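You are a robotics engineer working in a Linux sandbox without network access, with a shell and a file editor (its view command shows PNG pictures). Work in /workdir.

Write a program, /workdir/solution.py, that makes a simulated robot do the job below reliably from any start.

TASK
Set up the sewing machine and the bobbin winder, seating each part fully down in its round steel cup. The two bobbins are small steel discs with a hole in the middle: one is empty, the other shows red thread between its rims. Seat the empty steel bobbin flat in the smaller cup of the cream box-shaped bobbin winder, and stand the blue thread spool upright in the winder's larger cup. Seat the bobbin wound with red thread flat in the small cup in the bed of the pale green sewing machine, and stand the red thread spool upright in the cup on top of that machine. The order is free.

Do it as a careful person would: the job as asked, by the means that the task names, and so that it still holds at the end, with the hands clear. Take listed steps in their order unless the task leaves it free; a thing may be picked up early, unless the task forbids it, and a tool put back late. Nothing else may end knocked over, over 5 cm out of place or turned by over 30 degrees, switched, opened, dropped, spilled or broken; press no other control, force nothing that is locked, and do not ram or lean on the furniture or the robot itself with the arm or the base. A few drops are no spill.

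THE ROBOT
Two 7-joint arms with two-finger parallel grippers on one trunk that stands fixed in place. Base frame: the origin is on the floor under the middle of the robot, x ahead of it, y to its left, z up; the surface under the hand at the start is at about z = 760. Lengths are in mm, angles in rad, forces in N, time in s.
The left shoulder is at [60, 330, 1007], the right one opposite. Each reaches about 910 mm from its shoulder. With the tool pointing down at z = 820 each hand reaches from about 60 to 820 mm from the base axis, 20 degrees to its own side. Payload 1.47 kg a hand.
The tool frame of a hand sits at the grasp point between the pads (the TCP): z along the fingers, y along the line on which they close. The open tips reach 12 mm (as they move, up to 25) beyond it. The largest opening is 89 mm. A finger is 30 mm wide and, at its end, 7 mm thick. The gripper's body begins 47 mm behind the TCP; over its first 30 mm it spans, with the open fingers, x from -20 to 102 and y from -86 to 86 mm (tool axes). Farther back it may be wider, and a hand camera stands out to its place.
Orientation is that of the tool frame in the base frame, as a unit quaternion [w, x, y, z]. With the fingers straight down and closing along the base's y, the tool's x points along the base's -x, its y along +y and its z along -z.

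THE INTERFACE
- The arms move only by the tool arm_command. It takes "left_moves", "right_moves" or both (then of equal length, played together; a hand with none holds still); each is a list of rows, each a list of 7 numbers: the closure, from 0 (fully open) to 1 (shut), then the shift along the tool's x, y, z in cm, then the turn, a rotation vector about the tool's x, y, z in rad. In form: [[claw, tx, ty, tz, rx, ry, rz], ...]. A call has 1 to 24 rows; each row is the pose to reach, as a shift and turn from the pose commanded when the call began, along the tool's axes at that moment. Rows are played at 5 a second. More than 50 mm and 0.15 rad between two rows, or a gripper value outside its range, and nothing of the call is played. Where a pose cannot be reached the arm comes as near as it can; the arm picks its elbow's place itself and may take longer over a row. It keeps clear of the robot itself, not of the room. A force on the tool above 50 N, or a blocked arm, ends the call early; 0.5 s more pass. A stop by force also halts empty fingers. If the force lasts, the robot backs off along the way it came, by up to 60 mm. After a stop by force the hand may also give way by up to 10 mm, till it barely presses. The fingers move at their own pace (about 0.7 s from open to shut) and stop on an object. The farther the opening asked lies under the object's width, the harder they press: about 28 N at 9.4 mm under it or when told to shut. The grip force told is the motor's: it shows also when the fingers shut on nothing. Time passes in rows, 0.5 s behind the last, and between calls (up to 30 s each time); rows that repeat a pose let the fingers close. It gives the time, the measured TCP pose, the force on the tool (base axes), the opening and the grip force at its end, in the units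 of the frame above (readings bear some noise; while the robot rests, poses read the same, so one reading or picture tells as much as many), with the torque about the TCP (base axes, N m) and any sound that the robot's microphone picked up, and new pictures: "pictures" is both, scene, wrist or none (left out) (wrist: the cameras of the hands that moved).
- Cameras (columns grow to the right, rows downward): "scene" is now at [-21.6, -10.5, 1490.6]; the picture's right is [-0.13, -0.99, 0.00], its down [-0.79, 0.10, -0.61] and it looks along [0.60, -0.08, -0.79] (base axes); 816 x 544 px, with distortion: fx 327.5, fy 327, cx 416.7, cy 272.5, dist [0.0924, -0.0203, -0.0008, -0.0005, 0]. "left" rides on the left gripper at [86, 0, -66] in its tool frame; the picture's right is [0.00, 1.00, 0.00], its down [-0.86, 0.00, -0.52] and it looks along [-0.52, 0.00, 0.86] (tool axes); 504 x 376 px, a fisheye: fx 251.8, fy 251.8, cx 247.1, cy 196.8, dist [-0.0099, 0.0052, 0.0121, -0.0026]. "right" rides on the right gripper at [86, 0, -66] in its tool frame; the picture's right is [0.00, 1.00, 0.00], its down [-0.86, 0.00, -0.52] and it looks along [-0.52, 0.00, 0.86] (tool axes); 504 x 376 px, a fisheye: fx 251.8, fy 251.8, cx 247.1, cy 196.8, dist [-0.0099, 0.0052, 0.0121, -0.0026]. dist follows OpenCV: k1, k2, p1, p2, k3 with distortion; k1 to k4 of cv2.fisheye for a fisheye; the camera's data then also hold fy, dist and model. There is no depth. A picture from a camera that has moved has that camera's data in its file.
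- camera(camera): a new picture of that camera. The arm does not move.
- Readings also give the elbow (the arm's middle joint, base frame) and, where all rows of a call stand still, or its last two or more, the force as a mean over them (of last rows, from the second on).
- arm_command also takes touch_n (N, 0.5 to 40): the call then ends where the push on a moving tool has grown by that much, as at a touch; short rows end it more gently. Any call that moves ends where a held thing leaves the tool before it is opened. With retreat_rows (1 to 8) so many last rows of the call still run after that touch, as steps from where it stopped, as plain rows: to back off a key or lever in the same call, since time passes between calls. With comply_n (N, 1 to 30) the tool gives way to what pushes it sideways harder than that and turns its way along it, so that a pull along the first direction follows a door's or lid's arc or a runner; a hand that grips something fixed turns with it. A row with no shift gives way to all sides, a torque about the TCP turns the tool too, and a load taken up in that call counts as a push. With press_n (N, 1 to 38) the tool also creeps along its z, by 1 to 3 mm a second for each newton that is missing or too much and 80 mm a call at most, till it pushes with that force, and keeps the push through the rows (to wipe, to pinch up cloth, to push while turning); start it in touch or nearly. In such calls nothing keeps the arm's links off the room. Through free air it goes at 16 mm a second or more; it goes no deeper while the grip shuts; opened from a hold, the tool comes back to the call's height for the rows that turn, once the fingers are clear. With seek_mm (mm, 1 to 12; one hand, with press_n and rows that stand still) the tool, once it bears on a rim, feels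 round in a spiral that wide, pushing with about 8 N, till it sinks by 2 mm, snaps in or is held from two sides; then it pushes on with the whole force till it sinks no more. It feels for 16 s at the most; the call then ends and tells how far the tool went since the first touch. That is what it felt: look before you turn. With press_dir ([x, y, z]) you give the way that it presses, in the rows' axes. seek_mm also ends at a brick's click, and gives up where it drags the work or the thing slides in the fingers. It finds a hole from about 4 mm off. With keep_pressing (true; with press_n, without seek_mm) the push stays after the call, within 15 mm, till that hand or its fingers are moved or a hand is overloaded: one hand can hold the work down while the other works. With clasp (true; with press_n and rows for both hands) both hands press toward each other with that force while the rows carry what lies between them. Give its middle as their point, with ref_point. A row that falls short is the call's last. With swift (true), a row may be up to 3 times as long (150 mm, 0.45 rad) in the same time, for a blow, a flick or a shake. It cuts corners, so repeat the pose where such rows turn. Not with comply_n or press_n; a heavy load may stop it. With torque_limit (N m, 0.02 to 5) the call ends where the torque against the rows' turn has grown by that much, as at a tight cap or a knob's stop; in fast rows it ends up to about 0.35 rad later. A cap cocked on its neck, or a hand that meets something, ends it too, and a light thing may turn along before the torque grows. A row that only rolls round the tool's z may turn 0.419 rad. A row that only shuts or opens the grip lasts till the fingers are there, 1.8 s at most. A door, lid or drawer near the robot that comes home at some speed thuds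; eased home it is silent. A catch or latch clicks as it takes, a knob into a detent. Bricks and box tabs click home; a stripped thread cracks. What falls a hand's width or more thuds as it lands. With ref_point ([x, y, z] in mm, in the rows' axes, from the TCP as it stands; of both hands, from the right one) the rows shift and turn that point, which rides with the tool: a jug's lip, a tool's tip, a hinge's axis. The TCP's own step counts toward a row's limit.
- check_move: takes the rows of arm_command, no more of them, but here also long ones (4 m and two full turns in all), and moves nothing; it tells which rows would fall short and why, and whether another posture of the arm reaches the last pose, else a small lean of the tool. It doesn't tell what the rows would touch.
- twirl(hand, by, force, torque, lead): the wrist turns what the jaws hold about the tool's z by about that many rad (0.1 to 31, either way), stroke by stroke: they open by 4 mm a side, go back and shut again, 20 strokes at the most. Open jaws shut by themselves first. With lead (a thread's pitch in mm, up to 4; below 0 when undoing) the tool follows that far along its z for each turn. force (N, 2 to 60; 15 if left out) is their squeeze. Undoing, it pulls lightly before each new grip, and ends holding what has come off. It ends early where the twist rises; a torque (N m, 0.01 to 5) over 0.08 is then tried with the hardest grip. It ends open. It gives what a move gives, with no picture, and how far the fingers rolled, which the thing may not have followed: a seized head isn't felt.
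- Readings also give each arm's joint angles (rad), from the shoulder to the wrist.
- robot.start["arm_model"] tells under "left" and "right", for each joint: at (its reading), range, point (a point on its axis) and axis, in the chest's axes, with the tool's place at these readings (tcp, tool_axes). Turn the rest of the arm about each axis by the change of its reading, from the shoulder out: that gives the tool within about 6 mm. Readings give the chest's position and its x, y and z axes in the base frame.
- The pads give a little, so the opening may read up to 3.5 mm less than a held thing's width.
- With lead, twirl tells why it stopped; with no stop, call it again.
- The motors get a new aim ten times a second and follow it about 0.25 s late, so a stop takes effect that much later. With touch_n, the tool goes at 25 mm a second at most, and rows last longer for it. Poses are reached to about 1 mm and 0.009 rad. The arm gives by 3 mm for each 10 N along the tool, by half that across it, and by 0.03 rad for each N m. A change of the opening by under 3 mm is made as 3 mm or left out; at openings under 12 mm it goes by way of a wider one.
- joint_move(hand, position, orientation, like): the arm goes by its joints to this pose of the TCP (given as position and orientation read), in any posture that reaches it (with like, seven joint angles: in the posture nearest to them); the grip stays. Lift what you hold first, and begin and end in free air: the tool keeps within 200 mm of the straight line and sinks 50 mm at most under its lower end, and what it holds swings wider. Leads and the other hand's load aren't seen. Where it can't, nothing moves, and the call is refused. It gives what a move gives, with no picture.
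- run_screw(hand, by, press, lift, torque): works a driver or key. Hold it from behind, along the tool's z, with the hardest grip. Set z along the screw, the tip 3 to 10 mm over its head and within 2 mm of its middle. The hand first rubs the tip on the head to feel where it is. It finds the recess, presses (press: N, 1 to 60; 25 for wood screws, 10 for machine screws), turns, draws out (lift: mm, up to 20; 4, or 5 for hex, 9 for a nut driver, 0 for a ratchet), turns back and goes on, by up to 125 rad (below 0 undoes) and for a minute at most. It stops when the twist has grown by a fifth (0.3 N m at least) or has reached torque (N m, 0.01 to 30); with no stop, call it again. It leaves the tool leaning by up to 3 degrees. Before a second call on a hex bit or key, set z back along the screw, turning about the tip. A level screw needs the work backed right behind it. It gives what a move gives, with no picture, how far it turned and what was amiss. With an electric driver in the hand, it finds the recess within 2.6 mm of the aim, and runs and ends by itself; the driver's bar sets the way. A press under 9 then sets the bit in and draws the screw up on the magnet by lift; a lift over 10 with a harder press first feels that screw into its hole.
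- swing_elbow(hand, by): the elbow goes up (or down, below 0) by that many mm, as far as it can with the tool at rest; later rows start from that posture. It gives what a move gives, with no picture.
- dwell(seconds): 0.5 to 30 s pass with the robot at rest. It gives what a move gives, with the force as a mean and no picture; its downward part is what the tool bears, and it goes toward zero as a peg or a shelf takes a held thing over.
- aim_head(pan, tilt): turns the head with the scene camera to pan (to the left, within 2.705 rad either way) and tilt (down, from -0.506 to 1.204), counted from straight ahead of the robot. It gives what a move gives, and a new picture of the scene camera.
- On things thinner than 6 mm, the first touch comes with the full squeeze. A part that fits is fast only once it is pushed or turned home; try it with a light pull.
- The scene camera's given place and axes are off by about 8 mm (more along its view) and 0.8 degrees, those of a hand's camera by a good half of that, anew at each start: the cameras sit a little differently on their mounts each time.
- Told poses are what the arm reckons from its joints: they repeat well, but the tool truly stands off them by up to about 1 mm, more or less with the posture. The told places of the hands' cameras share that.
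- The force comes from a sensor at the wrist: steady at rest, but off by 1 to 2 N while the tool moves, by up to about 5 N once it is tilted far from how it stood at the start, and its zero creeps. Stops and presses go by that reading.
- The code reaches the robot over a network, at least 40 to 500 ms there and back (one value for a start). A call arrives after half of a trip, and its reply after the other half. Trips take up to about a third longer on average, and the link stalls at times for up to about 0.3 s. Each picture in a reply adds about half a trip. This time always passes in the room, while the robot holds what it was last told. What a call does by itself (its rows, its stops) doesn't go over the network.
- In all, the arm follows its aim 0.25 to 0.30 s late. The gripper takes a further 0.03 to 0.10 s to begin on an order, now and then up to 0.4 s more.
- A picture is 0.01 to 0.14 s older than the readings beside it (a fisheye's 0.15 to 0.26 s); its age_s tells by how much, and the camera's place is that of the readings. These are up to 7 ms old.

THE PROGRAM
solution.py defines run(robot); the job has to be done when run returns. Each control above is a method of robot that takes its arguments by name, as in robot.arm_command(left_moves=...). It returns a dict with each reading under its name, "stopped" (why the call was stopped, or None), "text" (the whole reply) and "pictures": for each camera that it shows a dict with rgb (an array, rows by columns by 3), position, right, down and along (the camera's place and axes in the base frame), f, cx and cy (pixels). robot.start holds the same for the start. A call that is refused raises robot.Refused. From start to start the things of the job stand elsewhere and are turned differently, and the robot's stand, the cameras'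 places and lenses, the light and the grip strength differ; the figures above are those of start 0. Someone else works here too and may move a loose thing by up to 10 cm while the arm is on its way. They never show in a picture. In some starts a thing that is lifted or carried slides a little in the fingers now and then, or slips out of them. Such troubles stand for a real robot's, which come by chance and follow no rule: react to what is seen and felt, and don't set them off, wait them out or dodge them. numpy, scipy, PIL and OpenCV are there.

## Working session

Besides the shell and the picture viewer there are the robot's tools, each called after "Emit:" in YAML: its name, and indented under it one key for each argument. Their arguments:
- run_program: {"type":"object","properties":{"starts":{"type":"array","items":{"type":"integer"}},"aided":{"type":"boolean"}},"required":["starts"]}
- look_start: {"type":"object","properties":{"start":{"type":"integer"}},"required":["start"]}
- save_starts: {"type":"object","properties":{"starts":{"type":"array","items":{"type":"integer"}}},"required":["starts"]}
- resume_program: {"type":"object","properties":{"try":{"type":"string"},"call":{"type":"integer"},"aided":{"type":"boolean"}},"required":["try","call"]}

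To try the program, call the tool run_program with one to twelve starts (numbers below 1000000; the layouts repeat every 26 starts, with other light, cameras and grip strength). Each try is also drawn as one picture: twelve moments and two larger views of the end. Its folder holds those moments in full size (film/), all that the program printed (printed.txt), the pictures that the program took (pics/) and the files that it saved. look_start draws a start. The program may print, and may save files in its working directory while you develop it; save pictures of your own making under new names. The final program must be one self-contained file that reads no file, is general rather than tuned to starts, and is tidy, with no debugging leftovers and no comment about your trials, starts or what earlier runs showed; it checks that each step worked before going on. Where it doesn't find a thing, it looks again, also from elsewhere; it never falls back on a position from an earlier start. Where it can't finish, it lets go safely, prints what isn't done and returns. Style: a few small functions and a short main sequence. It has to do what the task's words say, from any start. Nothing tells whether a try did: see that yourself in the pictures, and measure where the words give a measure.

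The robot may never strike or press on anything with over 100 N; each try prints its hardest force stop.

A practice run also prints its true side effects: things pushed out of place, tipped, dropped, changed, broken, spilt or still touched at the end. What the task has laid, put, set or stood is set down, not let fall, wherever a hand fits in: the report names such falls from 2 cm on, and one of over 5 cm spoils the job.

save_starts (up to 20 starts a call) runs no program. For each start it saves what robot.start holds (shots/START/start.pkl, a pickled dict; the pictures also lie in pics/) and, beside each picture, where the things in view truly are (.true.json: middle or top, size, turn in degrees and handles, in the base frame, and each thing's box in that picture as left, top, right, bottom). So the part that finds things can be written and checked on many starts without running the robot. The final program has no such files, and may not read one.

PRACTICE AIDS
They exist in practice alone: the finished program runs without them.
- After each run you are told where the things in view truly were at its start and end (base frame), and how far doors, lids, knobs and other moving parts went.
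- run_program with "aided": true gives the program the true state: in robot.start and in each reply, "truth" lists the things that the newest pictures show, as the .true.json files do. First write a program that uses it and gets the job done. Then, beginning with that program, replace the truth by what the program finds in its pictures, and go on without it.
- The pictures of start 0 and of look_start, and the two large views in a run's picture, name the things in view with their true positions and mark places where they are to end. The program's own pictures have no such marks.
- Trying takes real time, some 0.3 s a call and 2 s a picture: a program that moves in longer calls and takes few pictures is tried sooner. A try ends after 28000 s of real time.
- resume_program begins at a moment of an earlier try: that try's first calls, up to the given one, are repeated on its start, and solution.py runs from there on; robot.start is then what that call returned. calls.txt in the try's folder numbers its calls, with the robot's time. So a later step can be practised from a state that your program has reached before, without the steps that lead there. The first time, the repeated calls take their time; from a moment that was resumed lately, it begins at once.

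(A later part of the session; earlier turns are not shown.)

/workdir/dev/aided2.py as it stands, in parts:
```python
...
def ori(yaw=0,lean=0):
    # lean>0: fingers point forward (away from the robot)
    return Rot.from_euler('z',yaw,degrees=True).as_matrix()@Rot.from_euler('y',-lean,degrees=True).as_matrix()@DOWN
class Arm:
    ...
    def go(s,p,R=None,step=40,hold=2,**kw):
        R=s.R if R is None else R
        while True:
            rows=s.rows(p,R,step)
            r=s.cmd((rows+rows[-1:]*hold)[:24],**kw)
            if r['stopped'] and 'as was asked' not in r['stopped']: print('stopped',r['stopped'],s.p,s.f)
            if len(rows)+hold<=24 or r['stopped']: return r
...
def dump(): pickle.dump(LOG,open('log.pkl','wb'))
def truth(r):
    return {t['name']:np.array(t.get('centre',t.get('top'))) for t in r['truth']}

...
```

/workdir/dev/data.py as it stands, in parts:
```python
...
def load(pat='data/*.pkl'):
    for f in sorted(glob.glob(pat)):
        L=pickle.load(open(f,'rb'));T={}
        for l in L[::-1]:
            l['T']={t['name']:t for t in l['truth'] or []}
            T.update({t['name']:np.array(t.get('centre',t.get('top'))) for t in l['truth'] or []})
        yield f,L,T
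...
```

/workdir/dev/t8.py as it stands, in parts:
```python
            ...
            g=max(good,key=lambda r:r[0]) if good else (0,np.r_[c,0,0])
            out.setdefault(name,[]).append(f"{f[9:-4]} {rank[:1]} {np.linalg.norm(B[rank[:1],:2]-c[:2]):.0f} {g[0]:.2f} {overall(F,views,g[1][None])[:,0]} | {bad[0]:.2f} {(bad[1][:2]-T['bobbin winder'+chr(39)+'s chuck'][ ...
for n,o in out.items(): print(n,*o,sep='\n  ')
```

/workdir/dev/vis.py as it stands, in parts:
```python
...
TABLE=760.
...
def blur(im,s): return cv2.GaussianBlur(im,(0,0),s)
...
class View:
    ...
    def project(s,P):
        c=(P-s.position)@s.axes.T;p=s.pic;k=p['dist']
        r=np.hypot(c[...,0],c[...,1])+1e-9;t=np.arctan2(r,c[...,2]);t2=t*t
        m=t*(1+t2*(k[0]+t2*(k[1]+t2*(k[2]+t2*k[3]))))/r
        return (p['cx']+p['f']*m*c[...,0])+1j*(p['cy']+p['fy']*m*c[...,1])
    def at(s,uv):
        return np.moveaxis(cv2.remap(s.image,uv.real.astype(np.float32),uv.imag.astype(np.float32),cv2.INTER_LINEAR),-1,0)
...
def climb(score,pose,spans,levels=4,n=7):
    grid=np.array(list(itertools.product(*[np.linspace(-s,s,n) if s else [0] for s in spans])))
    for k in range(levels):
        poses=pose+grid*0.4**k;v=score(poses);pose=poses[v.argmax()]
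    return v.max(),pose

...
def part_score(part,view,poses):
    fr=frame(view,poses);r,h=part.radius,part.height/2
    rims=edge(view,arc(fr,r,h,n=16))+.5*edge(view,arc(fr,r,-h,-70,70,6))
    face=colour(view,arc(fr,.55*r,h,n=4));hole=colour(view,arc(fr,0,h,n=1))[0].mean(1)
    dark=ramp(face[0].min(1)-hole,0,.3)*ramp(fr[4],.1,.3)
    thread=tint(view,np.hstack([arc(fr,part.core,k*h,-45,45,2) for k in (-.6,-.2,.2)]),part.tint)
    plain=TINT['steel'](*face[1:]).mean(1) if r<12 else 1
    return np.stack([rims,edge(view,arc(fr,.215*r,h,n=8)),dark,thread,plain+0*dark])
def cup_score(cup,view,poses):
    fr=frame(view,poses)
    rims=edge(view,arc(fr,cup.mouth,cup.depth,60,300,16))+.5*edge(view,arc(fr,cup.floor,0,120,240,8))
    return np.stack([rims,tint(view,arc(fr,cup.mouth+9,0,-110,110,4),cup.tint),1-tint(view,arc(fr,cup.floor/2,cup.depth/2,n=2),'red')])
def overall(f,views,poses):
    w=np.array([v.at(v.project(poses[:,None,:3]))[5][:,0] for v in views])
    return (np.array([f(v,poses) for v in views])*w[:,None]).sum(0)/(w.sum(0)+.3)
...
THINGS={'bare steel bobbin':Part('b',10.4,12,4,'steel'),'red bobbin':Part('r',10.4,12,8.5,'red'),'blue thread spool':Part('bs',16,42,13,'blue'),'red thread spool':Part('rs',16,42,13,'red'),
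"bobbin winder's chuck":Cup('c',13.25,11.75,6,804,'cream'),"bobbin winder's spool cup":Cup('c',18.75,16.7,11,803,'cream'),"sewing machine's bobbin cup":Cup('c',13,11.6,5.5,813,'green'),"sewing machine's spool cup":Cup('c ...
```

```bash
cd /workdir; cat > dev/t10.py <<'E'
import sys,time;sys.path.insert(0,'dev')
from vis import *;from data import *
from scipy.signal import fftconvolve
def edge_field(log,eps):
    gy,gx=np.gradient(log,axis=(0,1));g=gx+1j*gy
    size=np.sqrt((abs(g)**2).mean(2))+1e-6
    return (g*g).mean(2)/size/(size+eps)
def rings(views,z,radius,count=40,step=1.5):
    X,Y=np.meshgrid(np.arange(200,800,step),np.arange(-700,700,step),indexing='ij');P=np.stack([X,Y,0*X+z],-1)
    a=np.arange(-16,17)*step;q=a[None]+1j*a[:,None];K=np.exp(-(abs(q)-radius)**2/6-2j*np.angle(q));K/=abs(K).sum()
    total=0;seen=.5
    for v in views:
        f=v.at(v.project(P))
        e=edge_field(blur(np.dstack([f[2]+f[3],f[2],f[2]+f[4]]),.7),.1)
        total=total+f[5]*fftconvolve(e,K,'same').real;seen=seen+f[5]
    m=total/seen;peaks=np.nonzero(m==ndimage.maximum_filter(m,7))
    return P[peaks][np.argsort(-m[peaks])[:count]]
out={}
for f,L,T in load():
    for side in ('left','right'):
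        cal=[l for l in L if l['tag']=='cal' and l['side']==side];views=[View(l['pic']) for l in cal]
        for name,t in THINGS.items():
            if (side=='right')!=('red' in name or 'machine' in name): continue
            tr=[np.array(l['T'][name].get('centre',l['T'][name].get('top'))) for l in cal if name in l['T']]
            c=tr[-1] if tr else T[name];t0=time.time()
            if isinstance(t,Cup):
                B=rings(views,t.z+t.depth,t.mouth,60);z=t.z;F=lambda v,P:cup_score(t,v,P);comb=lambda s:s[0]*(.3+.7*s[1])*s[2]
            else:
                z=TABLE+t.height/2;B=rings(views,z+t.height/2,t.radius,60);F=lambda v,P:part_score(t,v,P);comb=lambda s:(s[0]+s[1]+s[2])*(.15+.85*s[3])*s[4]/2
            t1=time.time()
            rank=np.nonzero(np.linalg.norm(B[:,:2]-c[:2],axis=1)<8)[0]
            R=[climb(lambda P:comb(overall(F,views,P)),np.r_[b[:2],z,0,0],[6,6,0,0,0],2,7) for b in B]
            good=[r for r in R if np.linalg.norm(r[1][:3]-c)<4];bad=max([r for r in R if np.linalg.norm(r[1][:3]-c)>=12],key=lambda r:r[0])
            g=max(good,key=lambda r:r[0]) if good else (0,np.r_[c,0,0])
            out.setdefault(name,[]).append(f"{f[9:-4]} {rank[:1]} {np.linalg.norm(B[rank[:1],:2]-c[:2]):.0f} {g[0]:.2f} {overall(F,views,g[1][None])[:,0]} | {bad[0]:.2f} {(bad[1][:2]-T['bobbin winder'+chr(39)+'s chuck'][:2]).round()}")
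print(t1-t0,time.time()-t1)
for n,o in out.items(): print(n,*o,sep='\n  ')
E
python dev/t10.py
```

```text
0.39478254318237305 0.4667832851409912
bare steel bobbin
  start0 [1] 1 0.80 [0.51 0.4  0.84 0.95 0.95] | 0.50 [-172. -236.]
  start1 [0] 1 0.92 [0.67 0.47 0.9  0.94 0.94] | 0.50 [-172. -218.]
  start14 [0] 0 0.89 [0.54 0.55 0.86 0.95 0.95] | 0.27 [-145. -376.]
  start19 [2] 1 0.93 [0.49 0.59 0.95 0.95 0.95] | 0.25 [  35. -110.]
  start2 [2] 0 0.93 [0.58 0.59 0.94 0.93 0.94] | 0.51 [-182. -258.]
  start3 [0] 2 0.92 [0.69 0.52 0.8  0.95 0.95] | 0.49 [-176. -214.]
  start4 [8] 1 0.84 [0.48 0.48 0.88 0.95 0.95] | 0.28 [-136. -452.]
  start5 [5] 1 0.91 [0.52 0.54 0.93 0.95 0.95] | 0.31 [-168. -324.]
  start6 [0] 1 0.84 [0.57 0.48 0.82 0.94 0.94] | 0.49 [-177. -250.]
  start7 [0] 1 0.91 [0.62 0.52 0.88 0.94 0.94] | 0.36 [-168. -272.]
  start8 [5] 1 0.65 [0.43 0.32 0.65 0.95 0.95] | 0.34 [-58. -40.]
blue thread spool
  start0 [6] 1 0.65 [0.4  0.57 0.93 0.69 0.93] | 0.16 [ 86. 240.]
  start1 [1] 3 0.50 [0.36 0.43 0.91 0.58 0.91] | 0.15 [193. 268.]
  start14 [1] 2 0.60 [0.44 0.54 0.94 0.61 0.94] | 0.13 [ 81. 234.]
  start19 [2] 0 0.36 [0.5  0.55 0.63 0.35 0.95] | 0.11 [ 80. 233.]
  start2 [8] 2 0.65 [0.31 0.61 0.94 0.7  0.94] | 0.17 [177. 268.]
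  start3 [6] 0 0.31 [0.29 0.64 0.95 0.23 0.95] | 0.16 [ 86. 240.]
  start4 [8] 1 0.69 [0.38 0.55 0.93 0.77 0.93] | 0.17 [ 68. 232.]
  start5 [0] 1 0.61 [0.62 0.66 0.94 0.5  0.94] | 0.14 [ 83. 239.]
  start6 [4] 3 0.52 [0.44 0.52 0.91 0.54 0.91] | 0.11 [ 81. 232.]
  start7 [8] 2 0.64 [0.33 0.59 0.95 0.67 0.95] | 0.14 [ 79. 234.]
  start8 [58] 1 0.38 [0.35 0.45 0.87 0.44 0.87] | 0.18 [ 72. 234.]
bobbin winder's chuck
  start0 [1] 2 0.56 [0.71 0.87 0.87] | 0.43 [  1. -80.]
  start1 [1] 0 0.38 [0.55 0.71 0.87] | 0.17 [  2. -88.]
  start14 [5] 2 0.42 [0.5  0.86 0.91] | 0.24 [  0. -88.]
  start19 [1] 1 0.63 [0.74 0.91 0.91] | 0.44 [ -4. -81.]
  start2 [2] 2 0.69 [0.81 0.91 0.91] | 0.40 [ -0. -87.]
  start3 [4] 4 0.35 [0.44 0.87 0.87] | 0.28 [  9. -82.]
  start4 [12] 2 0.29 [0.46 0.77 0.77] | 0.35 [ -1. -80.]
  start5 [] 0 0.33 [0.51 0.77 0.77] | 0.37 [ -1. -81.]
  start6 [1] 1 0.52 [0.62 0.9  0.9 ] | 0.36 [ -3. -81.]
  start7 [2] 0 0.54 [0.68 0.87 0.87] | 0.41 [ -3. -83.]
  start8 [11] 2 0.30 [0.46 0.77 0.77] | 0.38 [ -2. -82.]
bobbin winder's spool cup
  start0 [] 0 0.36 [0.55 0.77 0.77] | 0.27 [-7. -1.]
  start1 [25] 0 0.00 [0.34 0.51 0.77] | 0.16 [-8.  5.]
  start14 [1] 1 0.32 [0.41 0.82 0.91] | 0.25 [-8. -2.]
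  start19 [0] 1 0.59 [0.79 0.79 0.87] | 0.31 [-6.  6.]
  start2 [0] 3 0.50 [0.59 0.9  0.91] | 0.31 [-7.  6.]
  start3 [1] 2 0.40 [0.65 0.71 0.77] | 0.26 [-4. -4.]
  start4 [] 0 0.00 [0.7  0.74 0.77] | 0.31 [-8.  2.]
  start5 [2] 4 0.38 [0.65 0.67 0.77] | 0.25 [-8.  1.]
  start6 [1] 1 0.36 [0.44 0.88 0.91] | 0.31 [-2. -3.]
  start7 [2] 2 0.39 [0.61 0.77 0.77] | 0.32 [-8. -2.]
  start8 [2] 2 0.42 [0.69 0.72 0.77] | 0.31 [-9.  0.]
red bobbin
  start0 [0] 3 0.33 [0.65 0.55 0.79 0.23 0.95] | 0.07 [-261. -584.]
  start1 [1] 1 0.53 [0.62 0.52 0.88 0.49 0.93] | 0.05 [ 130. -261.]
  start14 [0] 0 0.38 [0.61 0.47 0.75 0.34 0.94] | 0.09 [-145. -348.]
  start19 [1] 1 0.50 [0.67 0.57 0.88 0.4  0.95] | 0.14 [-280. -593.]
  start2 [0] 0 0.21 [0.61 0.6  0.95 0.07 0.92] | 0.11 [-115. -236.]
  start3 [1] 1 0.45 [0.66 0.53 0.94 0.34 0.95] | 0.10 [-236. -306.]
  start4 [0] 1 0.39 [0.64 0.5  0.89 0.3  0.95] | 0.09 [-137. -428.]
  start5 [0] 0 0.26 [0.57 0.46 0.79 0.18 0.94] | 0.06 [-272. -421.]
  start6 [0] 1 0.14 [0.55 0.53 0.88 0.   0.95] | 0.06 [  99. -644.]
  start7 [0] 1 0.24 [0.58 0.58 0.92 0.11 0.95] | 0.08 [-113. -337.]
  start8 [5] 0 0.14 [0.35 0.34 0.61 0.09 0.94] | 0.08 [-105. -196.]
red thread spool
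  start0 [6] 1 0.77 [0.53 0.46 0.75 0.92 0.94] | 0.06 [ 34. -48.]
  start1 [7] 0 0.82 [0.39 0.56 0.93 0.93 0.93] | 0.06 [-351.   74.]
  start14 [0] 1 0.86 [0.6  0.67 0.94 0.8  0.94] | 0.06 [ 32. -50.]
  start19 [1] 1 0.60 [0.45 0.33 0.81 0.85 0.87] | 0.07 [ 32. -55.]
  start2 [1] 1 0.89 [0.48 0.63 0.94 0.9  0.94] | 0.06 [ 26. -53.]
  start3 [6] 2 0.72 [0.36 0.65 0.95 0.73 0.95] | 0.08 [ 34. -56.]
  start4 [0] 1 0.90 [0.64 0.55 0.93 0.9  0.93] | 0.06 [ 13. -61.]
  start5 [4] 1 0.77 [0.42 0.6  0.95 0.79 0.95] | 0.08 [ 39. -57.]
  start6 [1] 2 0.49 [0.4  0.54 0.93 0.49 0.93] | 0.06 [ 27. -50.]
  start7 [0] 1 0.93 [0.55 0.6  0.95 0.91 0.95] | 0.06 [ 34. -48.]
  start8 [4] 0 0.76 [0.48 0.5  0.91 0.87 0.91] | 0.09 [ 37. -54.]
sewing machine's bobbin cup
  start0 [1] 1 0.48 [0.56 0.91 0.91] | 0.43 [  82. -265.]
  start1 [2] 1 0.44 [0.51 0.91 0.91] | 0.42 [  82. -268.]
  start14 [3] 1 0.47 [0.53 0.93 0.93] | 0.28 [  68. -269.]
  start19 [1] 1 0.49 [0.55 0.93 0.93] | 0.26 [  67. -287.]
  start2 [1] 1 0.48 [0.65 0.71 0.93] | 0.19 [ -18. -584.]
  start3 [1] 1 0.58 [0.66 0.93 0.93] | 0.44 [  83. -286.]
  start4 [0] 3 0.43 [0.54 0.87 0.87] | 0.29 [  28. -588.]
  start5 [3] 0 0.32 [0.37 0.91 0.91] | 0.39 [ 100. -284.]
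  start6 [1] 1 0.50 [0.57 0.92 0.93] | 0.26 [  63. -266.]
  start7 [1] 1 0.48 [0.56 0.91 0.91] | 0.42 [  80. -267.]
  start8 [2] 8 0.39 [0.5  0.87 0.87] | 0.41 [  96. -272.]
sewing machine's spool cup
  start0 [2] 5 0.37 [0.57 0.77 0.77] | 0.13 [   2. -426.]
  start1 [] 0 0.00 [0. 0. 0.] | 0.08 [  -4. -478.]
  start14 [1] 2 0.31 [0.48 0.77 0.77] | 0.17 [   6. -428.]
  start19 [1] 2 0.23 [0.46 0.48 0.77] | 0.12 [-117. -292.]
  start2 [0] 3 0.24 [0.63 0.27 0.77] | 0.13 [   4. -426.]
  start3 [] 0 0.00 [0. 0. 0.] | 0.13 [  -9. -412.]
  start4 [] 0 0.00 [0. 0. 0.] | 0.11 [-177. -321.]
  start5 [] 0 0.00 [0. 0. 0.] | 0.12 [   3. -278.]
  start6 [1] 3 0.29 [0.47 0.7  0.77] | 0.13 [-144. -300.]
  start7 [1] 5 0.27 [0.42 0.77 0.77] | 0.14 [   2. -426.]
  start8 [] 0 0.00 [0. 0. 0.] | 0.16 [-172. -317.]
```

```bash
cd /workdir; python - <<'E'
import pickle,numpy as np
np.set_printoptions(suppress=True,precision=3,linewidth=200)
s=pickle.load(open('shots/0/start.pkl','rb'))
print(s.keys())
for side in ('left','right'):
    m=s['arm_model'][side]
    print(type(m), m.keys() if isinstance(m,dict) else '')
    print(m)
E
ls runs/008_start1/pics/*.json | sed -n 4,5p | xargs cat; ls runs/003_start0 runs/004_start0; head -c 1800 runs/003_start0/printed.txt; grep -l check_move runs/*/solution.py
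```

```text
dict_keys(['stopped', 'text', 'time', 'left_position', 'left_orientation', 'left_ft_force', 'left_ft_torque', 'left_finger_gap', 'left_grip_force', 'left_joint angles', 'left_elbow', 'right_position', 'right_orientation', 'right_ft_force', 'right_ft_torque', 'right_finger_gap', 'right_grip_force', 'right_joint angles', 'right_elbow', 'chest position', 'chest axes', 'head pan, tilt', 'pictures', 'arm_model'])
<class 'dict'> dict_keys(['at', 'range', 'point', 'axis', 'slides', 'tcp', 'tool_axes'])
{'at': [0.81489, -0.22777, -0.18047, 1.54147, -0.04171, 1.82404, -2.51293], 'range': [[-3.05433, 3.05433], [-2.02458, 2.05949], [-3.05433, 3.05433], [-0.05236, 3.15905], [-3.05433, 3.05433], [-1.65806, 3.10669], [-3.05433, 3.05433]], 'point': [[60.0, 330.0, 0.0], [60.0, 330.0, 0.0], [14.6, 378.2, 285.4], [56.0, 348.0, 297.1], [310.4, 167.1, 457.9], [310.4, 167.1, 457.9], [371.9, 122.4, 360.9]], 'axis': [[0.0, 0.0, -1.0], [0.7276, 0.686, 0.0], [0.1549, -0.1644, -0.9742], [0.5958, 0.8021, -0.0406], [-0.7832, 0.5691, -0.2506], [0.5879, 0.8089, -0.0002], [0.0001, 0.0002, 1.0]], 'slides': [False, False, False, False, False, False, False], 'tcp': [371.9, 122.4, 211.1], 'tool_axes': [[-1.0, -0.0002, 0.0001], [-0.0002, 1.0, -0.0002], [-0.0001, -0.0002, -1.0]]}
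<class 'dict'> dict_keys(['at', 'range', 'point', 'axis', 'slides', 'tcp', 'tool_axes'])
{'at': [1.22522, -0.41731, -0.47595, 1.46049, -0.21049, 2.04797, -2.45358], 'range': [[-3.05433, 3.05433], [-2.02458, 2.05949], [-3.05433, 3.05433], [-0.05236, 3.15905], [-3.05433, 3.05433], [-1.65806, 3.10669], [-3.05433, 3.05433]], 'point': [[60.0, -330.0, 0.0], [60.0, -330.0, 0.0], [19.8, -441.7, 267.8], [56.8, -409.8, 286.8], [275.5, -251.3, 511.2], [275.5, -251.3, 511.2], [334.2, -203.1, 414.2]], 'axis': [[0.0, 0.0, 1.0], [-0.9409, 0.3388, 0.0], [-0.1373, -0.3814, 0.9142], [-0.6944, 0.6952, 0.1857], [0.687, 0.5636, 0.4587], [-0.6343, 0.7731, 0.0001], [-0.0006, -0.0004, -1.0]], 'slides': [False, False, False, False, False, False, False], 'tcp': [334.2, -203.2, 264.4], 'tool_axes': [[-1.0, 0.0009, 0.0006], [0.0009, 1.0, -0.0004], [-0.0006, -0.0004, -1.0]]}
{"position": [294.1, 204.7, 1246.0], "right": [-0.1751, 0.9846, -0.0009], "down": [0.8419, 0.1502, 0.5184], "along": [0.5105, 0.09, -0.8551], "f": 251.8, "cx": 247.1, "cy": 196.8, "fy": 251.8, "dist": [-0.0099, 0.0052, 0.0121, -0.0026], "model": "fisheye", "age_s": 0.171}{"position": [304.4, 278.1, 1066.9], "right": [-0.2585, 0.966, 0.0031], "down": [0.8276, 0.2198, 0.5165], "along": [0.4982, 0.136, -0.8563], "f": 251.8, "cx": 247.1, "cy": 196.8, "fy": 251.8, "dist": [-0.0099, 0.0052, 0.0121, -0.0026], "model": "fisheye", "age_s": 0.179}runs/003_start0:
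calls.txt
film
film.png
pics
printed.txt
solution.py

runs/004_start0:
calls.txt
film
film.png
log.pkl
pics
printed.txt
solution.py
[{'name': 'bare steel bobbin', 'centre': [495.0, 136.0, 766.0], 'size': [21.0, 21.0, 12.0], 'yaw': 67.0, 'tilt': 0, 'foot_top_z': [760.0, 772.0]}, {'name': "bobbin winder's chuck", 'top': [605.0, 140.0, 804.0], 'size': [25.0, 25.0], 'yaw': -90.0}, {'name': 'blue thread spool', 'centre': [516.0, 274.0, 781.0], 'size': [32.0, 32.0, 42.0], 'yaw': -16.0, 'tilt': 0, 'foot_top_z': [760.0, 802.0]}, {'name': "bobbin winder's spool cup", 'top': [605.0, 60.0, 803.0], 'size': [36.0, 36.0], 'yaw': -90.0}, {'name': 'red bobbin', 'centre': [432.0, -97.0, 766.0], 'size': [21.0, 21.0, 12.0], 'yaw': -134.0, 'tilt': 0, 'foot_top_z': [760.0, 772.0]}, {'name': "sewing machine's bobbin cup", 'top': [564.0, -240.0, 813.0], 'size': [25.0, 25.0], 'yaw': -90.0}, {'name': 'red thread spool', 'centre': [340.0, -429.0, 781.0], 'size': [32.0, 32.0, 42.0], 'yaw': -85.0, 'tilt': 0, 'foot_top_z': [760.0, 802.0]}, {'name': "sewing machine's spool cup", 'top': [626.0, -290.0, 1028.0], 'size': [36.0, 36.0], 'yaw': -90.0}, {'name': 'button press lever', 'centre': [629.0, 348.0, 1082.0], 'handles': [[591.0, 348.0, 1106.0]], 'moves': 'turns', 'axis': [0.0, -1.0, 0.0], 'pivot': [759.0, 380.0, 999.0], 'now': 0.0, 'shut_open': [0.0, 66.0]}, {'name': 'sewing machine sew key', 'centre': [586.0, -148.0, 925.0], 'handles': [[584.0, -148.0, 925.0]], 'moves': 'slides', 'axis': [1.0, 0.0, 0.0], 'now': -0.0, 'shut_open': [0.0, 2.0]}, {'name': 'sewing machine foot lifter', 'centre': [626.0, -102.0, 943.0], 'handles': [[626.0, -96.0, 948.0]], 'moves': 'turns', 'axis': [1.0, 0.0, 0.0], 'pivot': [626.0, -118.0, 930.0], 'now': 40.0, 'shut_open': [0.0, 40.0]}]
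time: 2.5
left_position: [495.5, 136.2, 886.2]
left_orientation: [-0.001, -0.001, 1.0, 0.0]
left_ft_force: [-0.1, -0.2, 0.1]
left_ft_torque: [0.02, -0.03, 0.0]
left_f
```

```bash
cd /workdir; cp solution.py dev/aided2.py; python - <<'E'
src=open('dev/aided2.py').read().split("def truth(r)")[0]
src+='''
def path(A,poses):
    rows=[]
    for p,R in poses:
        rows.append([0,*(A.R.T@(np.array(p,float)-A.p)/10),*Rot.from_matrix(A.R.T@R).as_rotvec()])
    return [[float(x) for x in r] for r in rows]
def run(robot):
    L=Arm(robot,'left');R=Arm(robot,'right')
    out=open('reach.txt','w')
    for A,s in ((L,1),(R,-1)):
        A.go([330,s*330,1200],ori(s*15,0))
    for A,s in ((L,1),(R,-1)):
        A.go([400,s*250,950],ori(s*15,10))
        def chk(poses):
            r=robot.check_move(**{A.side+'_moves':path(A,poses)});return r
        if s==1:
            print(chk([([280,330,800],ori(15,25))]));print(chk([([400,250,900],ori(-60,25))]))
        for x in (240,280,340,420,500,600):
            for y in (-40,60,150,240,330,420,500,580):
                for yaw in (-45,-30,-15,0,15,30,45,60,90):
                    Rr=ori(s*yaw,25)
                    r=chk([([x,s*y,880],Rr),([x,s*y,792],Rr)])
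                    print(A.side,x,y,yaw,repr(r['text']),file=out)
        for x,y in ((380,150),(380,250),(420,330),(450,200),(330,200),(480,330)):
            for yaw in (45,60,90,120,150,180):
                for lean in (-50,-65):
                    r=chk([([400,s*250,900],ori(s*yaw/2,0)),([x,s*y,850],ori(s*yaw,0)),([x,s*y,850],ori(s*yaw,lean)),([x,s*y,790],ori(s*yaw,lean))])
                    print(A.side,'stand',x,y,yaw,lean,repr(r['text']),file=out)
        A.go([330,s*330,1200],ori(s*15,0))
'''
open('solution.py','w').write(src)
E
```

```text
(no output)
```

Emit:
run_program:
  starts: [0]
  aided: true

```text
start 0: the program ran to its end; ended at 124 s after 1016 calls; force stops 0; side effects: none; picture: runs/009_start0/film.png
truly, at the start (base frame, mm): bare steel bobbin middle [495.0, 136.0, 766.0], turned 67.0 degrees; bobbin winder's chuck top [605.0, 140.0, 804.0], turned -90.0 degrees; blue thread spool middle [516.0, 274.0, 781.0], turned -16.0 degrees; bobbin winder's spool cup top [605.0, 60.0, 803.0], turned -90.0 degrees; red bobbin middle [432.0, -97.0, 766.0], turned -134.0 degrees; sewing machine's bobbin cup top [564.0, -240.0, 813.0], turned -90.0 degrees; red thread spool middle [340.0, -429.0, 781.0], turned -85.0 degrees; sewing machine's spool cup top [626.0, -290.0, 1028.0], turned -90.0 degrees; button press lever middle [629.0, 348.0, 1082.0], turned to 0.0 degrees (shut 0.0, open 66.0); sewing machine sew key middle [586.0, -148.0, 925.0], slid to -0.0 (shut 0.0, open 2.0); sewing machine foot lifter middle [626.0, -102.0, 943.0], turned to 40.0 degrees (shut 0.0, open 40.0)
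truly, at the end (base frame, mm): bare steel bobbin middle [495.0, 136.0, 766.0], turned 67.0 degrees; bobbin winder's chuck top [605.0, 140.0, 804.0], turned -90.0 degrees; blue thread spool middle [516.0, 274.0, 781.0], turned -16.0 degrees; bobbin winder's spool cup top [605.0, 60.0, 803.0], turned -90.0 degrees; red bobbin middle [432.0, -97.0, 766.0], turned -134.0 degrees; sewing machine's bobbin cup top [564.0, -240.0, 813.0], turned -90.0 degrees; red thread spool middle [340.0, -429.0, 781.0], turned -85.0 degrees; sewing machine's spool cup top [626.0, -290.0, 1028.0], turned -90.0 degrees; button press lever middle [629.0, 348.0, 1082.0], turned to 0.0 degrees (shut 0.0, open 66.0); sewing machine hand wheel middle [626.0, -486.0, 970.0], turned to -0.0 degrees (shut 0.0, open 180.0); sewing machine sew key middle [586.0, -148.0, 925.0], slid to -0.0 (shut 0.0, open 2.0); sewing machine switch middle [568.0, -420.0, 850.0], turned to -7.0 degrees (shut -7.0, open 7.0); sewing machine middle [626.0, -280.0, 899.0], turned -90.0 degrees
truly, parts that move: button press lever turns from 0 (shut) to 66 (open) degrees: 0 at the start, 0 to 0 on the way, 0 at the end; sewing machine sew key slides from 0 (shut) to 2 (open) mm: -0 at the start, -0 to -0 on the way, -0 at the end; sewing machine foot lifter turns from 0 (shut) to 40 (open) degrees: 40 at the start, 40 to 40 on the way, 40 at the end; sewing machine hand wheel turns from 0 (shut) to 180 (open) degrees: -0 at the start, -0 to -0 on the way, -0 at the end; sewing machine switch turns from -7 (shut) to 7 (open) degrees: -7 at the start, -7 to -7 on the way, -7 at the end; bobbin winder switch turns from -7 (shut) to 7 (open) degrees: -7 at the start, -7 to -7 on the way, -7 at the end; bobbin winder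 spindle turns from 0 (shut) to 90 (open) degrees: -0 at the start, -0 to -0 on the way, -0 at the end; button press ram slides from 0 (shut) to 76 (open) mm: 0 at the start, 0 to 0 on the way, 0 at the end
': 'bare steel bobbin', 'centre': [495.0, 136.0, 766.0], 'size': [21.0, 21.0, 12.0], 'yaw': 67.0, 'tilt': 0, 'foot_top_z': [760.0, 772.0]}, {'name': "bobbin winder's chuck", 'top': [605.0, 140.0, 804.0], 'size': [25.0, 25.0], 'yaw': -90.0}, {'name': 'blue thread spool', 'centre': [516.0, 274.0, 781.0], 'size': [32.0, 32.0, 42.0], 'yaw': -16.0, 'tilt': 0, 'foot_top_z': [760.0, 802.0]}, {'name': "bobbin winder's spool cup", 'top': [605.0, 60.0, 803.0], 'size': [36.0, 36.0], 'yaw': -90.0}, {'name': 'red bobbin', 'centre': [432.0, -97.0, 766.0], 'size': [21.0, 21.0, 12.0], 'yaw': -134.0, 'tilt': 0, 'foot_top_z': [760.0, 772.0]}, {'name': "sewing machine's bobbin cup", 'top': [564.0, -240.0, 813.0], 'size': [25.0, 25.0], 'yaw': -90.0}, {'name': 'red thread spool', 'centre': [340.0, -429.0, 781.0], 'size': [32.0, 32.0, 42.0], 'yaw': -85.0, 'tilt': 0, 'foot_top_z': [760.0, 802.0]}, {'name': "sewing machine's spool cup", 'top': [626.0, -290.0, 1028.0], 'size': [36.0, 36.0], 'yaw': -90.0}, {'name': 'bobbin winder switch', 'centre': [547.0, 100.0, 780.0], 'handles': [[543.0, 100.0, 786.0]], 'moves': 'turns', 'axis': [0.0, 1.0, 0.0], 'pivot': [550.0, 100.0, 780.0], 'now': -7.0, 'shut_open': [-7.0, 7.0]}, {'name': 'bobbin winder spindle', 'centre': [605.0, 140.0, 804.0], 'moves': 'turns', 'axis': [0.0, 0.0, 1.0], 'pivot': [605.0, 140.0, 800.0], 'now': -0.0, 'shut_open': [0.0, 90.0]}, {'name': 'button press lever', 'centre': [629.0, 348.0, 1082.0], 'handles': [[591.0, 348.0, 1106.0]], 'moves': 'turns', 'axis': [0.0, -1.0, 0.0], 'pivot': [759.0, 380.0, 999.0], 'now': 0.0, 'shut_open':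 [0.0, 66.0]}, {'name': 'denim patch', 'centre': [432.0, 32.0, 763.0], 'corners': [[348.0, 82.0, 763.0], [362.0, -35.0, 763.0], [519.0, -20.0, 763.0], [505.0, 97.0, 765.0]], 'top_z': 765.0, 'own_corners': [[519.0, -20.0, 763.0], [505.0, 97.0, 765.0], [348.0, 82.0, 763.0], [362.0, -35.0, 763.0]], 'lies_open': 1.0}, {'name': 'bobbin winder', 'centre': [595.0, 100.0, 787.0], 'size': [140.0, 90.0, 54.0], 'yaw': -90.0, 'tilt': 0, 'foot_top_z': [760.0, 814.0]}, {'name': 'button press ram', 'centre': [701.0, 379.0, 937.0], 'moves': 'slides', 'axis': [0.0, 0.0, -1.0], 'now': 0.0, 'shut_open': [0.0, 76.0]}, {'name': 'button blank', 'centre': [586.0, 490.0, 763.0], 'size': [28.0, 28.0, 6.0], 'yaw': 90.0, 'tilt': 0, 'foot_top_z': [760.0, 765.0]}, {'name': 'button blank', 'centre': [636.0, 490.0, 763.0], 'size': [28.0, 28.0, 6.0], 'yaw': 90.0, 'tilt': 0, 'foot_top_z': [760.0, 765.0]}], 'pictures': {}}
```

```bash
cd /workdir/runs/009_start0; cut -c1-700 printed.txt; cut -d' ' -f5- reach.txt | grep -v "^[0-9]* -[0-9]" | sed 's/[0-9.]\+/N/g' | sort | uniq -c | sort -rn | head -20 | cut -c1-420
```

```text
{'stopped': None, 'text': "left hand would fall short: row 1 (row 1: the arm would meet the robot's body; short by 61.0 mm and 0.07 rad; another posture of the arm reaches the last pose)", 'left hand would fall short': "row 1 (row 1: the arm would meet the robot's body; short by 61.0 mm and 0.07 rad; another posture of the arm reaches the last pose)", 'truth': [{'name': 'bare steel bobbin', 'centre': [495.0, 136.0, 766.0], 'size': [21.0, 21.0, 12.0], 'yaw': 67.0, 'tilt': 0, 'foot_top_z': [760.0, 772.0]}, {'name': "bobbin winder's chuck", 'top': [605.0, 140.0, 804.0], 'size': [25.0, 25.0], 'yaw': -90.0}, {'name': 'blue thread spool', 'centre': [516.0, 274.0, 781.0], 'size': [32.0, 32.0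, 42.0]
{'stopped': None, 'text': 'left hand would fall short: row 1 (row 1: joint 2, 7 at its end (1 is at the shoulder); short by 3.0 mm and 0.07 rad; another posture of the arm reaches the last pose)', 'left hand would fall short': 'row 1 (row 1: joint 2, 7 at its end (1 is at the shoulder); short by 3.0 mm and 0.07 rad; another posture of the arm reaches the last pose)', 'truth': [{'name': 'bare steel bobbin', 'centre': [495.0, 136.0, 766.0], 'size': [21.0, 21.0, 12.0], 'yaw': 67.0, 'tilt': 0, 'foot_top_z': [760.0, 772.0]}, {'name': "bobbin winder's chuck", 'top': [605.0, 140.0, 804.0], 'size': [25.0, 25.0], 'yaw': -90.0}, {'name': 'blue thread spool', 'centre': [516.0, 274.0, 781.0], 'size': [3
    660 'every row is in reach'
     43 'right hand would fall short: row N, N (row N: joint N, N at its end (N is at the shoulder); short by N mm and N rad; another posture of the arm reaches the last pose)'
     42 'left hand would fall short: row N, N (row N: joint N, N at its end (N is at the shoulder); short by N mm and N rad; another posture of the arm reaches the last pose)'
     21 'right hand would fall short: row N, N (row N: joint N at its end (N is at the shoulder); short by N mm and N rad; another posture of the arm reaches the last pose)'
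     21 'left hand would fall short: row N, N (row N: joint N at its end (N is at the shoulder); short by N mm and N rad; another posture of the arm reaches the last pose)'
     12 'right hand would fall short: row N (row N: joint N, N at its end (N is at the shoulder); short by N mm and N rad; another posture of the arm reaches the last pose)'
     11 'left hand would fall short: row N (row N: joint N, N at its end (N is at the shoulder); short by N mm and N rad; another posture of the arm reaches the last pose)'
      9 'right hand would fall short: row N, N (row N: joint N, N at its end (N is at the shoulder); short by N mm and N rad; no clear posture reaches the last pose from here; it does with the tool turned by [-N, N, -N] rad about the base axes)'
      9 'left hand would fall short: row N, N (row N: joint N, N at its end (N is at the shoulder); short by N mm and N rad; no clear posture reaches the last pose from here; it does with the tool turned by [-N, N, -N] rad about the base axes)'
      6 'right hand would fall short: row N (row N: joint N at its end (N is at the shoulder); short by N mm and N rad; another posture of the arm reaches the last pose)'
      6 'left hand would fall short: row N (row N: joint N at its end (N is at the shoulder); short by N mm and N rad; another posture of the arm reaches the last pose)'
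      3 'left hand would fall short: row N, N (row N: joint N, N, N at its end (N is at the shoulder); short by N mm and N rad; another posture of the arm reaches the last pose)'
      2 'right hand would fall short: row N, N (row N: joint N, N, N at its end (N is at the shoulder); short by N mm and N rad; another posture of the arm reaches the last pose)'
      2 'right hand would fall short: row N (row N: joint N, N at its end (N is at the shoulder); short by N mm and N rad; no clear posture reaches the last pose from here; it does with the tool turned by [-N, N, -N] rad about the base axes)'
      2 'left hand would fall short: row N, N (row N: joint N at its end (N is at the shoulder); short by N mm and N rad; no clear posture reaches the last pose from here; it does with the tool turned by [-N, N, -N] rad about the base axes)'
      2 'left hand would fall short: row N (row N: joint N, N at its end (N is at the shoulder); short by N mm and N rad; no clear posture reaches the last pose from here; it does with the tool turned by [-N, N, -N] rad about the base axes)'
      1 'right hand would fall short: row N, N (row N: joint N, N at its end (N is at the shoulder); short by N mm and N rad; no clear posture reaches the last pose from here; it does with the tool turned by [N, N, N] rad about the base axes)'
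      1 'right hand would fall short: row N, N (row N: joint N, N at its end (N is at the shoulder); short by N mm and N rad; no clear posture reaches the last pose from here; it does with the tool turned by [-N, N, N] rad about the base axes)'
      1 'right hand would fall short: row N, N (row N: joint N at its end (N is at the shoulder); short by N mm and N rad; no clear posture reaches the last pose from here; it does with the tool turned by [-N, N, -N] rad about the base axes)'
      1 'right hand would fall short: row N, N (row N: joint N at its end (N is at the shoulder); short by N mm and N rad; no clear posture reaches the last pose from here; it does with the tool turned by [-N, -N, -N] rad about the base axes)'
```

```bash
cd /workdir/runs/009_start0; python - <<'E'
import collections
D=collections.defaultdict(str);S=collections.defaultdict(str);U=collections.Counter()
for l in open('reach.txt'):
    w=l.split()
    ch='.' if 'every row' in l else ('B' if 'body' in l else ('x' if 'joint' in l else '?'))
    if ch=='?' : U[l.split("'",1)[-1][:150]]+=1
    if w[1]=='stand': S[w[0],int(w[2]),int(w[3])]+=ch+(' ' if w[5]=='-65' else '')
    else: D[w[0],int(w[1]),int(w[2])]+=ch
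print('yaw -45,-30,-15,0,15,30,45,60,90')
for side in ('left','right'):
    print(side,*[f'{y:9d}' for y in (-40,60,150,240,330,420,500,580)])
    for x in (240,280,340,420,500,600): print(x,' ',*[D[side,x,y] for y in (-40,60,150,240,330,420,500,580)])
print('yaw 45,60,90,120,150,180 x lean -50,-65')
for k,v in S.items(): print(k,v)
print(U.most_common(3))
E
```

```text
yaw -45,-30,-15,0,15,30,45,60,90
left       -40        60       150       240       330       420       500       580
240   ......... ......... xxB...... xxxxxx... xxxxxxxx. xxxxxxxx. xxxxxxxx. xxxxx....
280   ......... ......... ......... xxxxx.... xxxxxxx.. xxxxxxxx. xxxx..... xxxx.....
340   ......... ......... ......... ......... x........ xx....... xxx...... xxxx.....
420   ......... ......... ......... ......... x........ xx....... xxx...... xxx......
500   ......... ......... ......... ......... x........ xx....... xx....... xxx......
600   ........? ......... ......... ......... x........ xx....... xx....... xxx......
right       -40        60       150       240       330       420       500       580
240   ......... ......... xxB...... xxxxxx... xxxxxxxx. xxxxxxxx. xxxxxxxx. xxxxx....
280   ......... ......... ......... xxxxx.... xxxxxxx.. xxxxxxxx. xxxx..... xxxx.....
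340   ......... ......... ......... ......... x........ xx....... xxx...... xxxx.....
420   ......... ......... ......... ......... x........ xx....... xxx...... xxx......
500   ......... ......... ......... ......... x........ xx....... xx....... xxx......
600   ........? ......... ......... ......... x........ xx....... xx....... xxx......
yaw 45,60,90,120,150,180 x lean -50,-65
('left', 380, 150) .. .. .. .. .x .. 
('left', 380, 250) .. .. .. .. .. .x 
('left', 420, 330) .. .. .. .. .. .B 
('left', 450, 200) .. .. .. .. .. .. 
('left', 330, 200) .. .. .. .B BB .B 
('left', 480, 330) .. .. .. .. .. .. 
('right', 380, 150) .. .. .. .. .x .. 
('right', 380, 250) .. .. .. .. .. .x 
('right', 420, 330) .. .. .. .. .. .x 
('right', 450, 200) .. .. .. .. .. .. 
('right', 330, 200) .. .. .. .B BB .B 
('right', 480, 330) .. .. .. .. .. .. 
[("left hand would fall short: row 1 (row 1: the arm is stretched; short by 6.0 mm and 0.017 rad; another posture of the arm reaches the last pose)'\n", 1), ("right hand would fall short: row 1 (row 1: the arm is stretched; short by 6.0 mm and 0.017 rad; another posture of the arm reaches the last pose)'\n", 1)]
```

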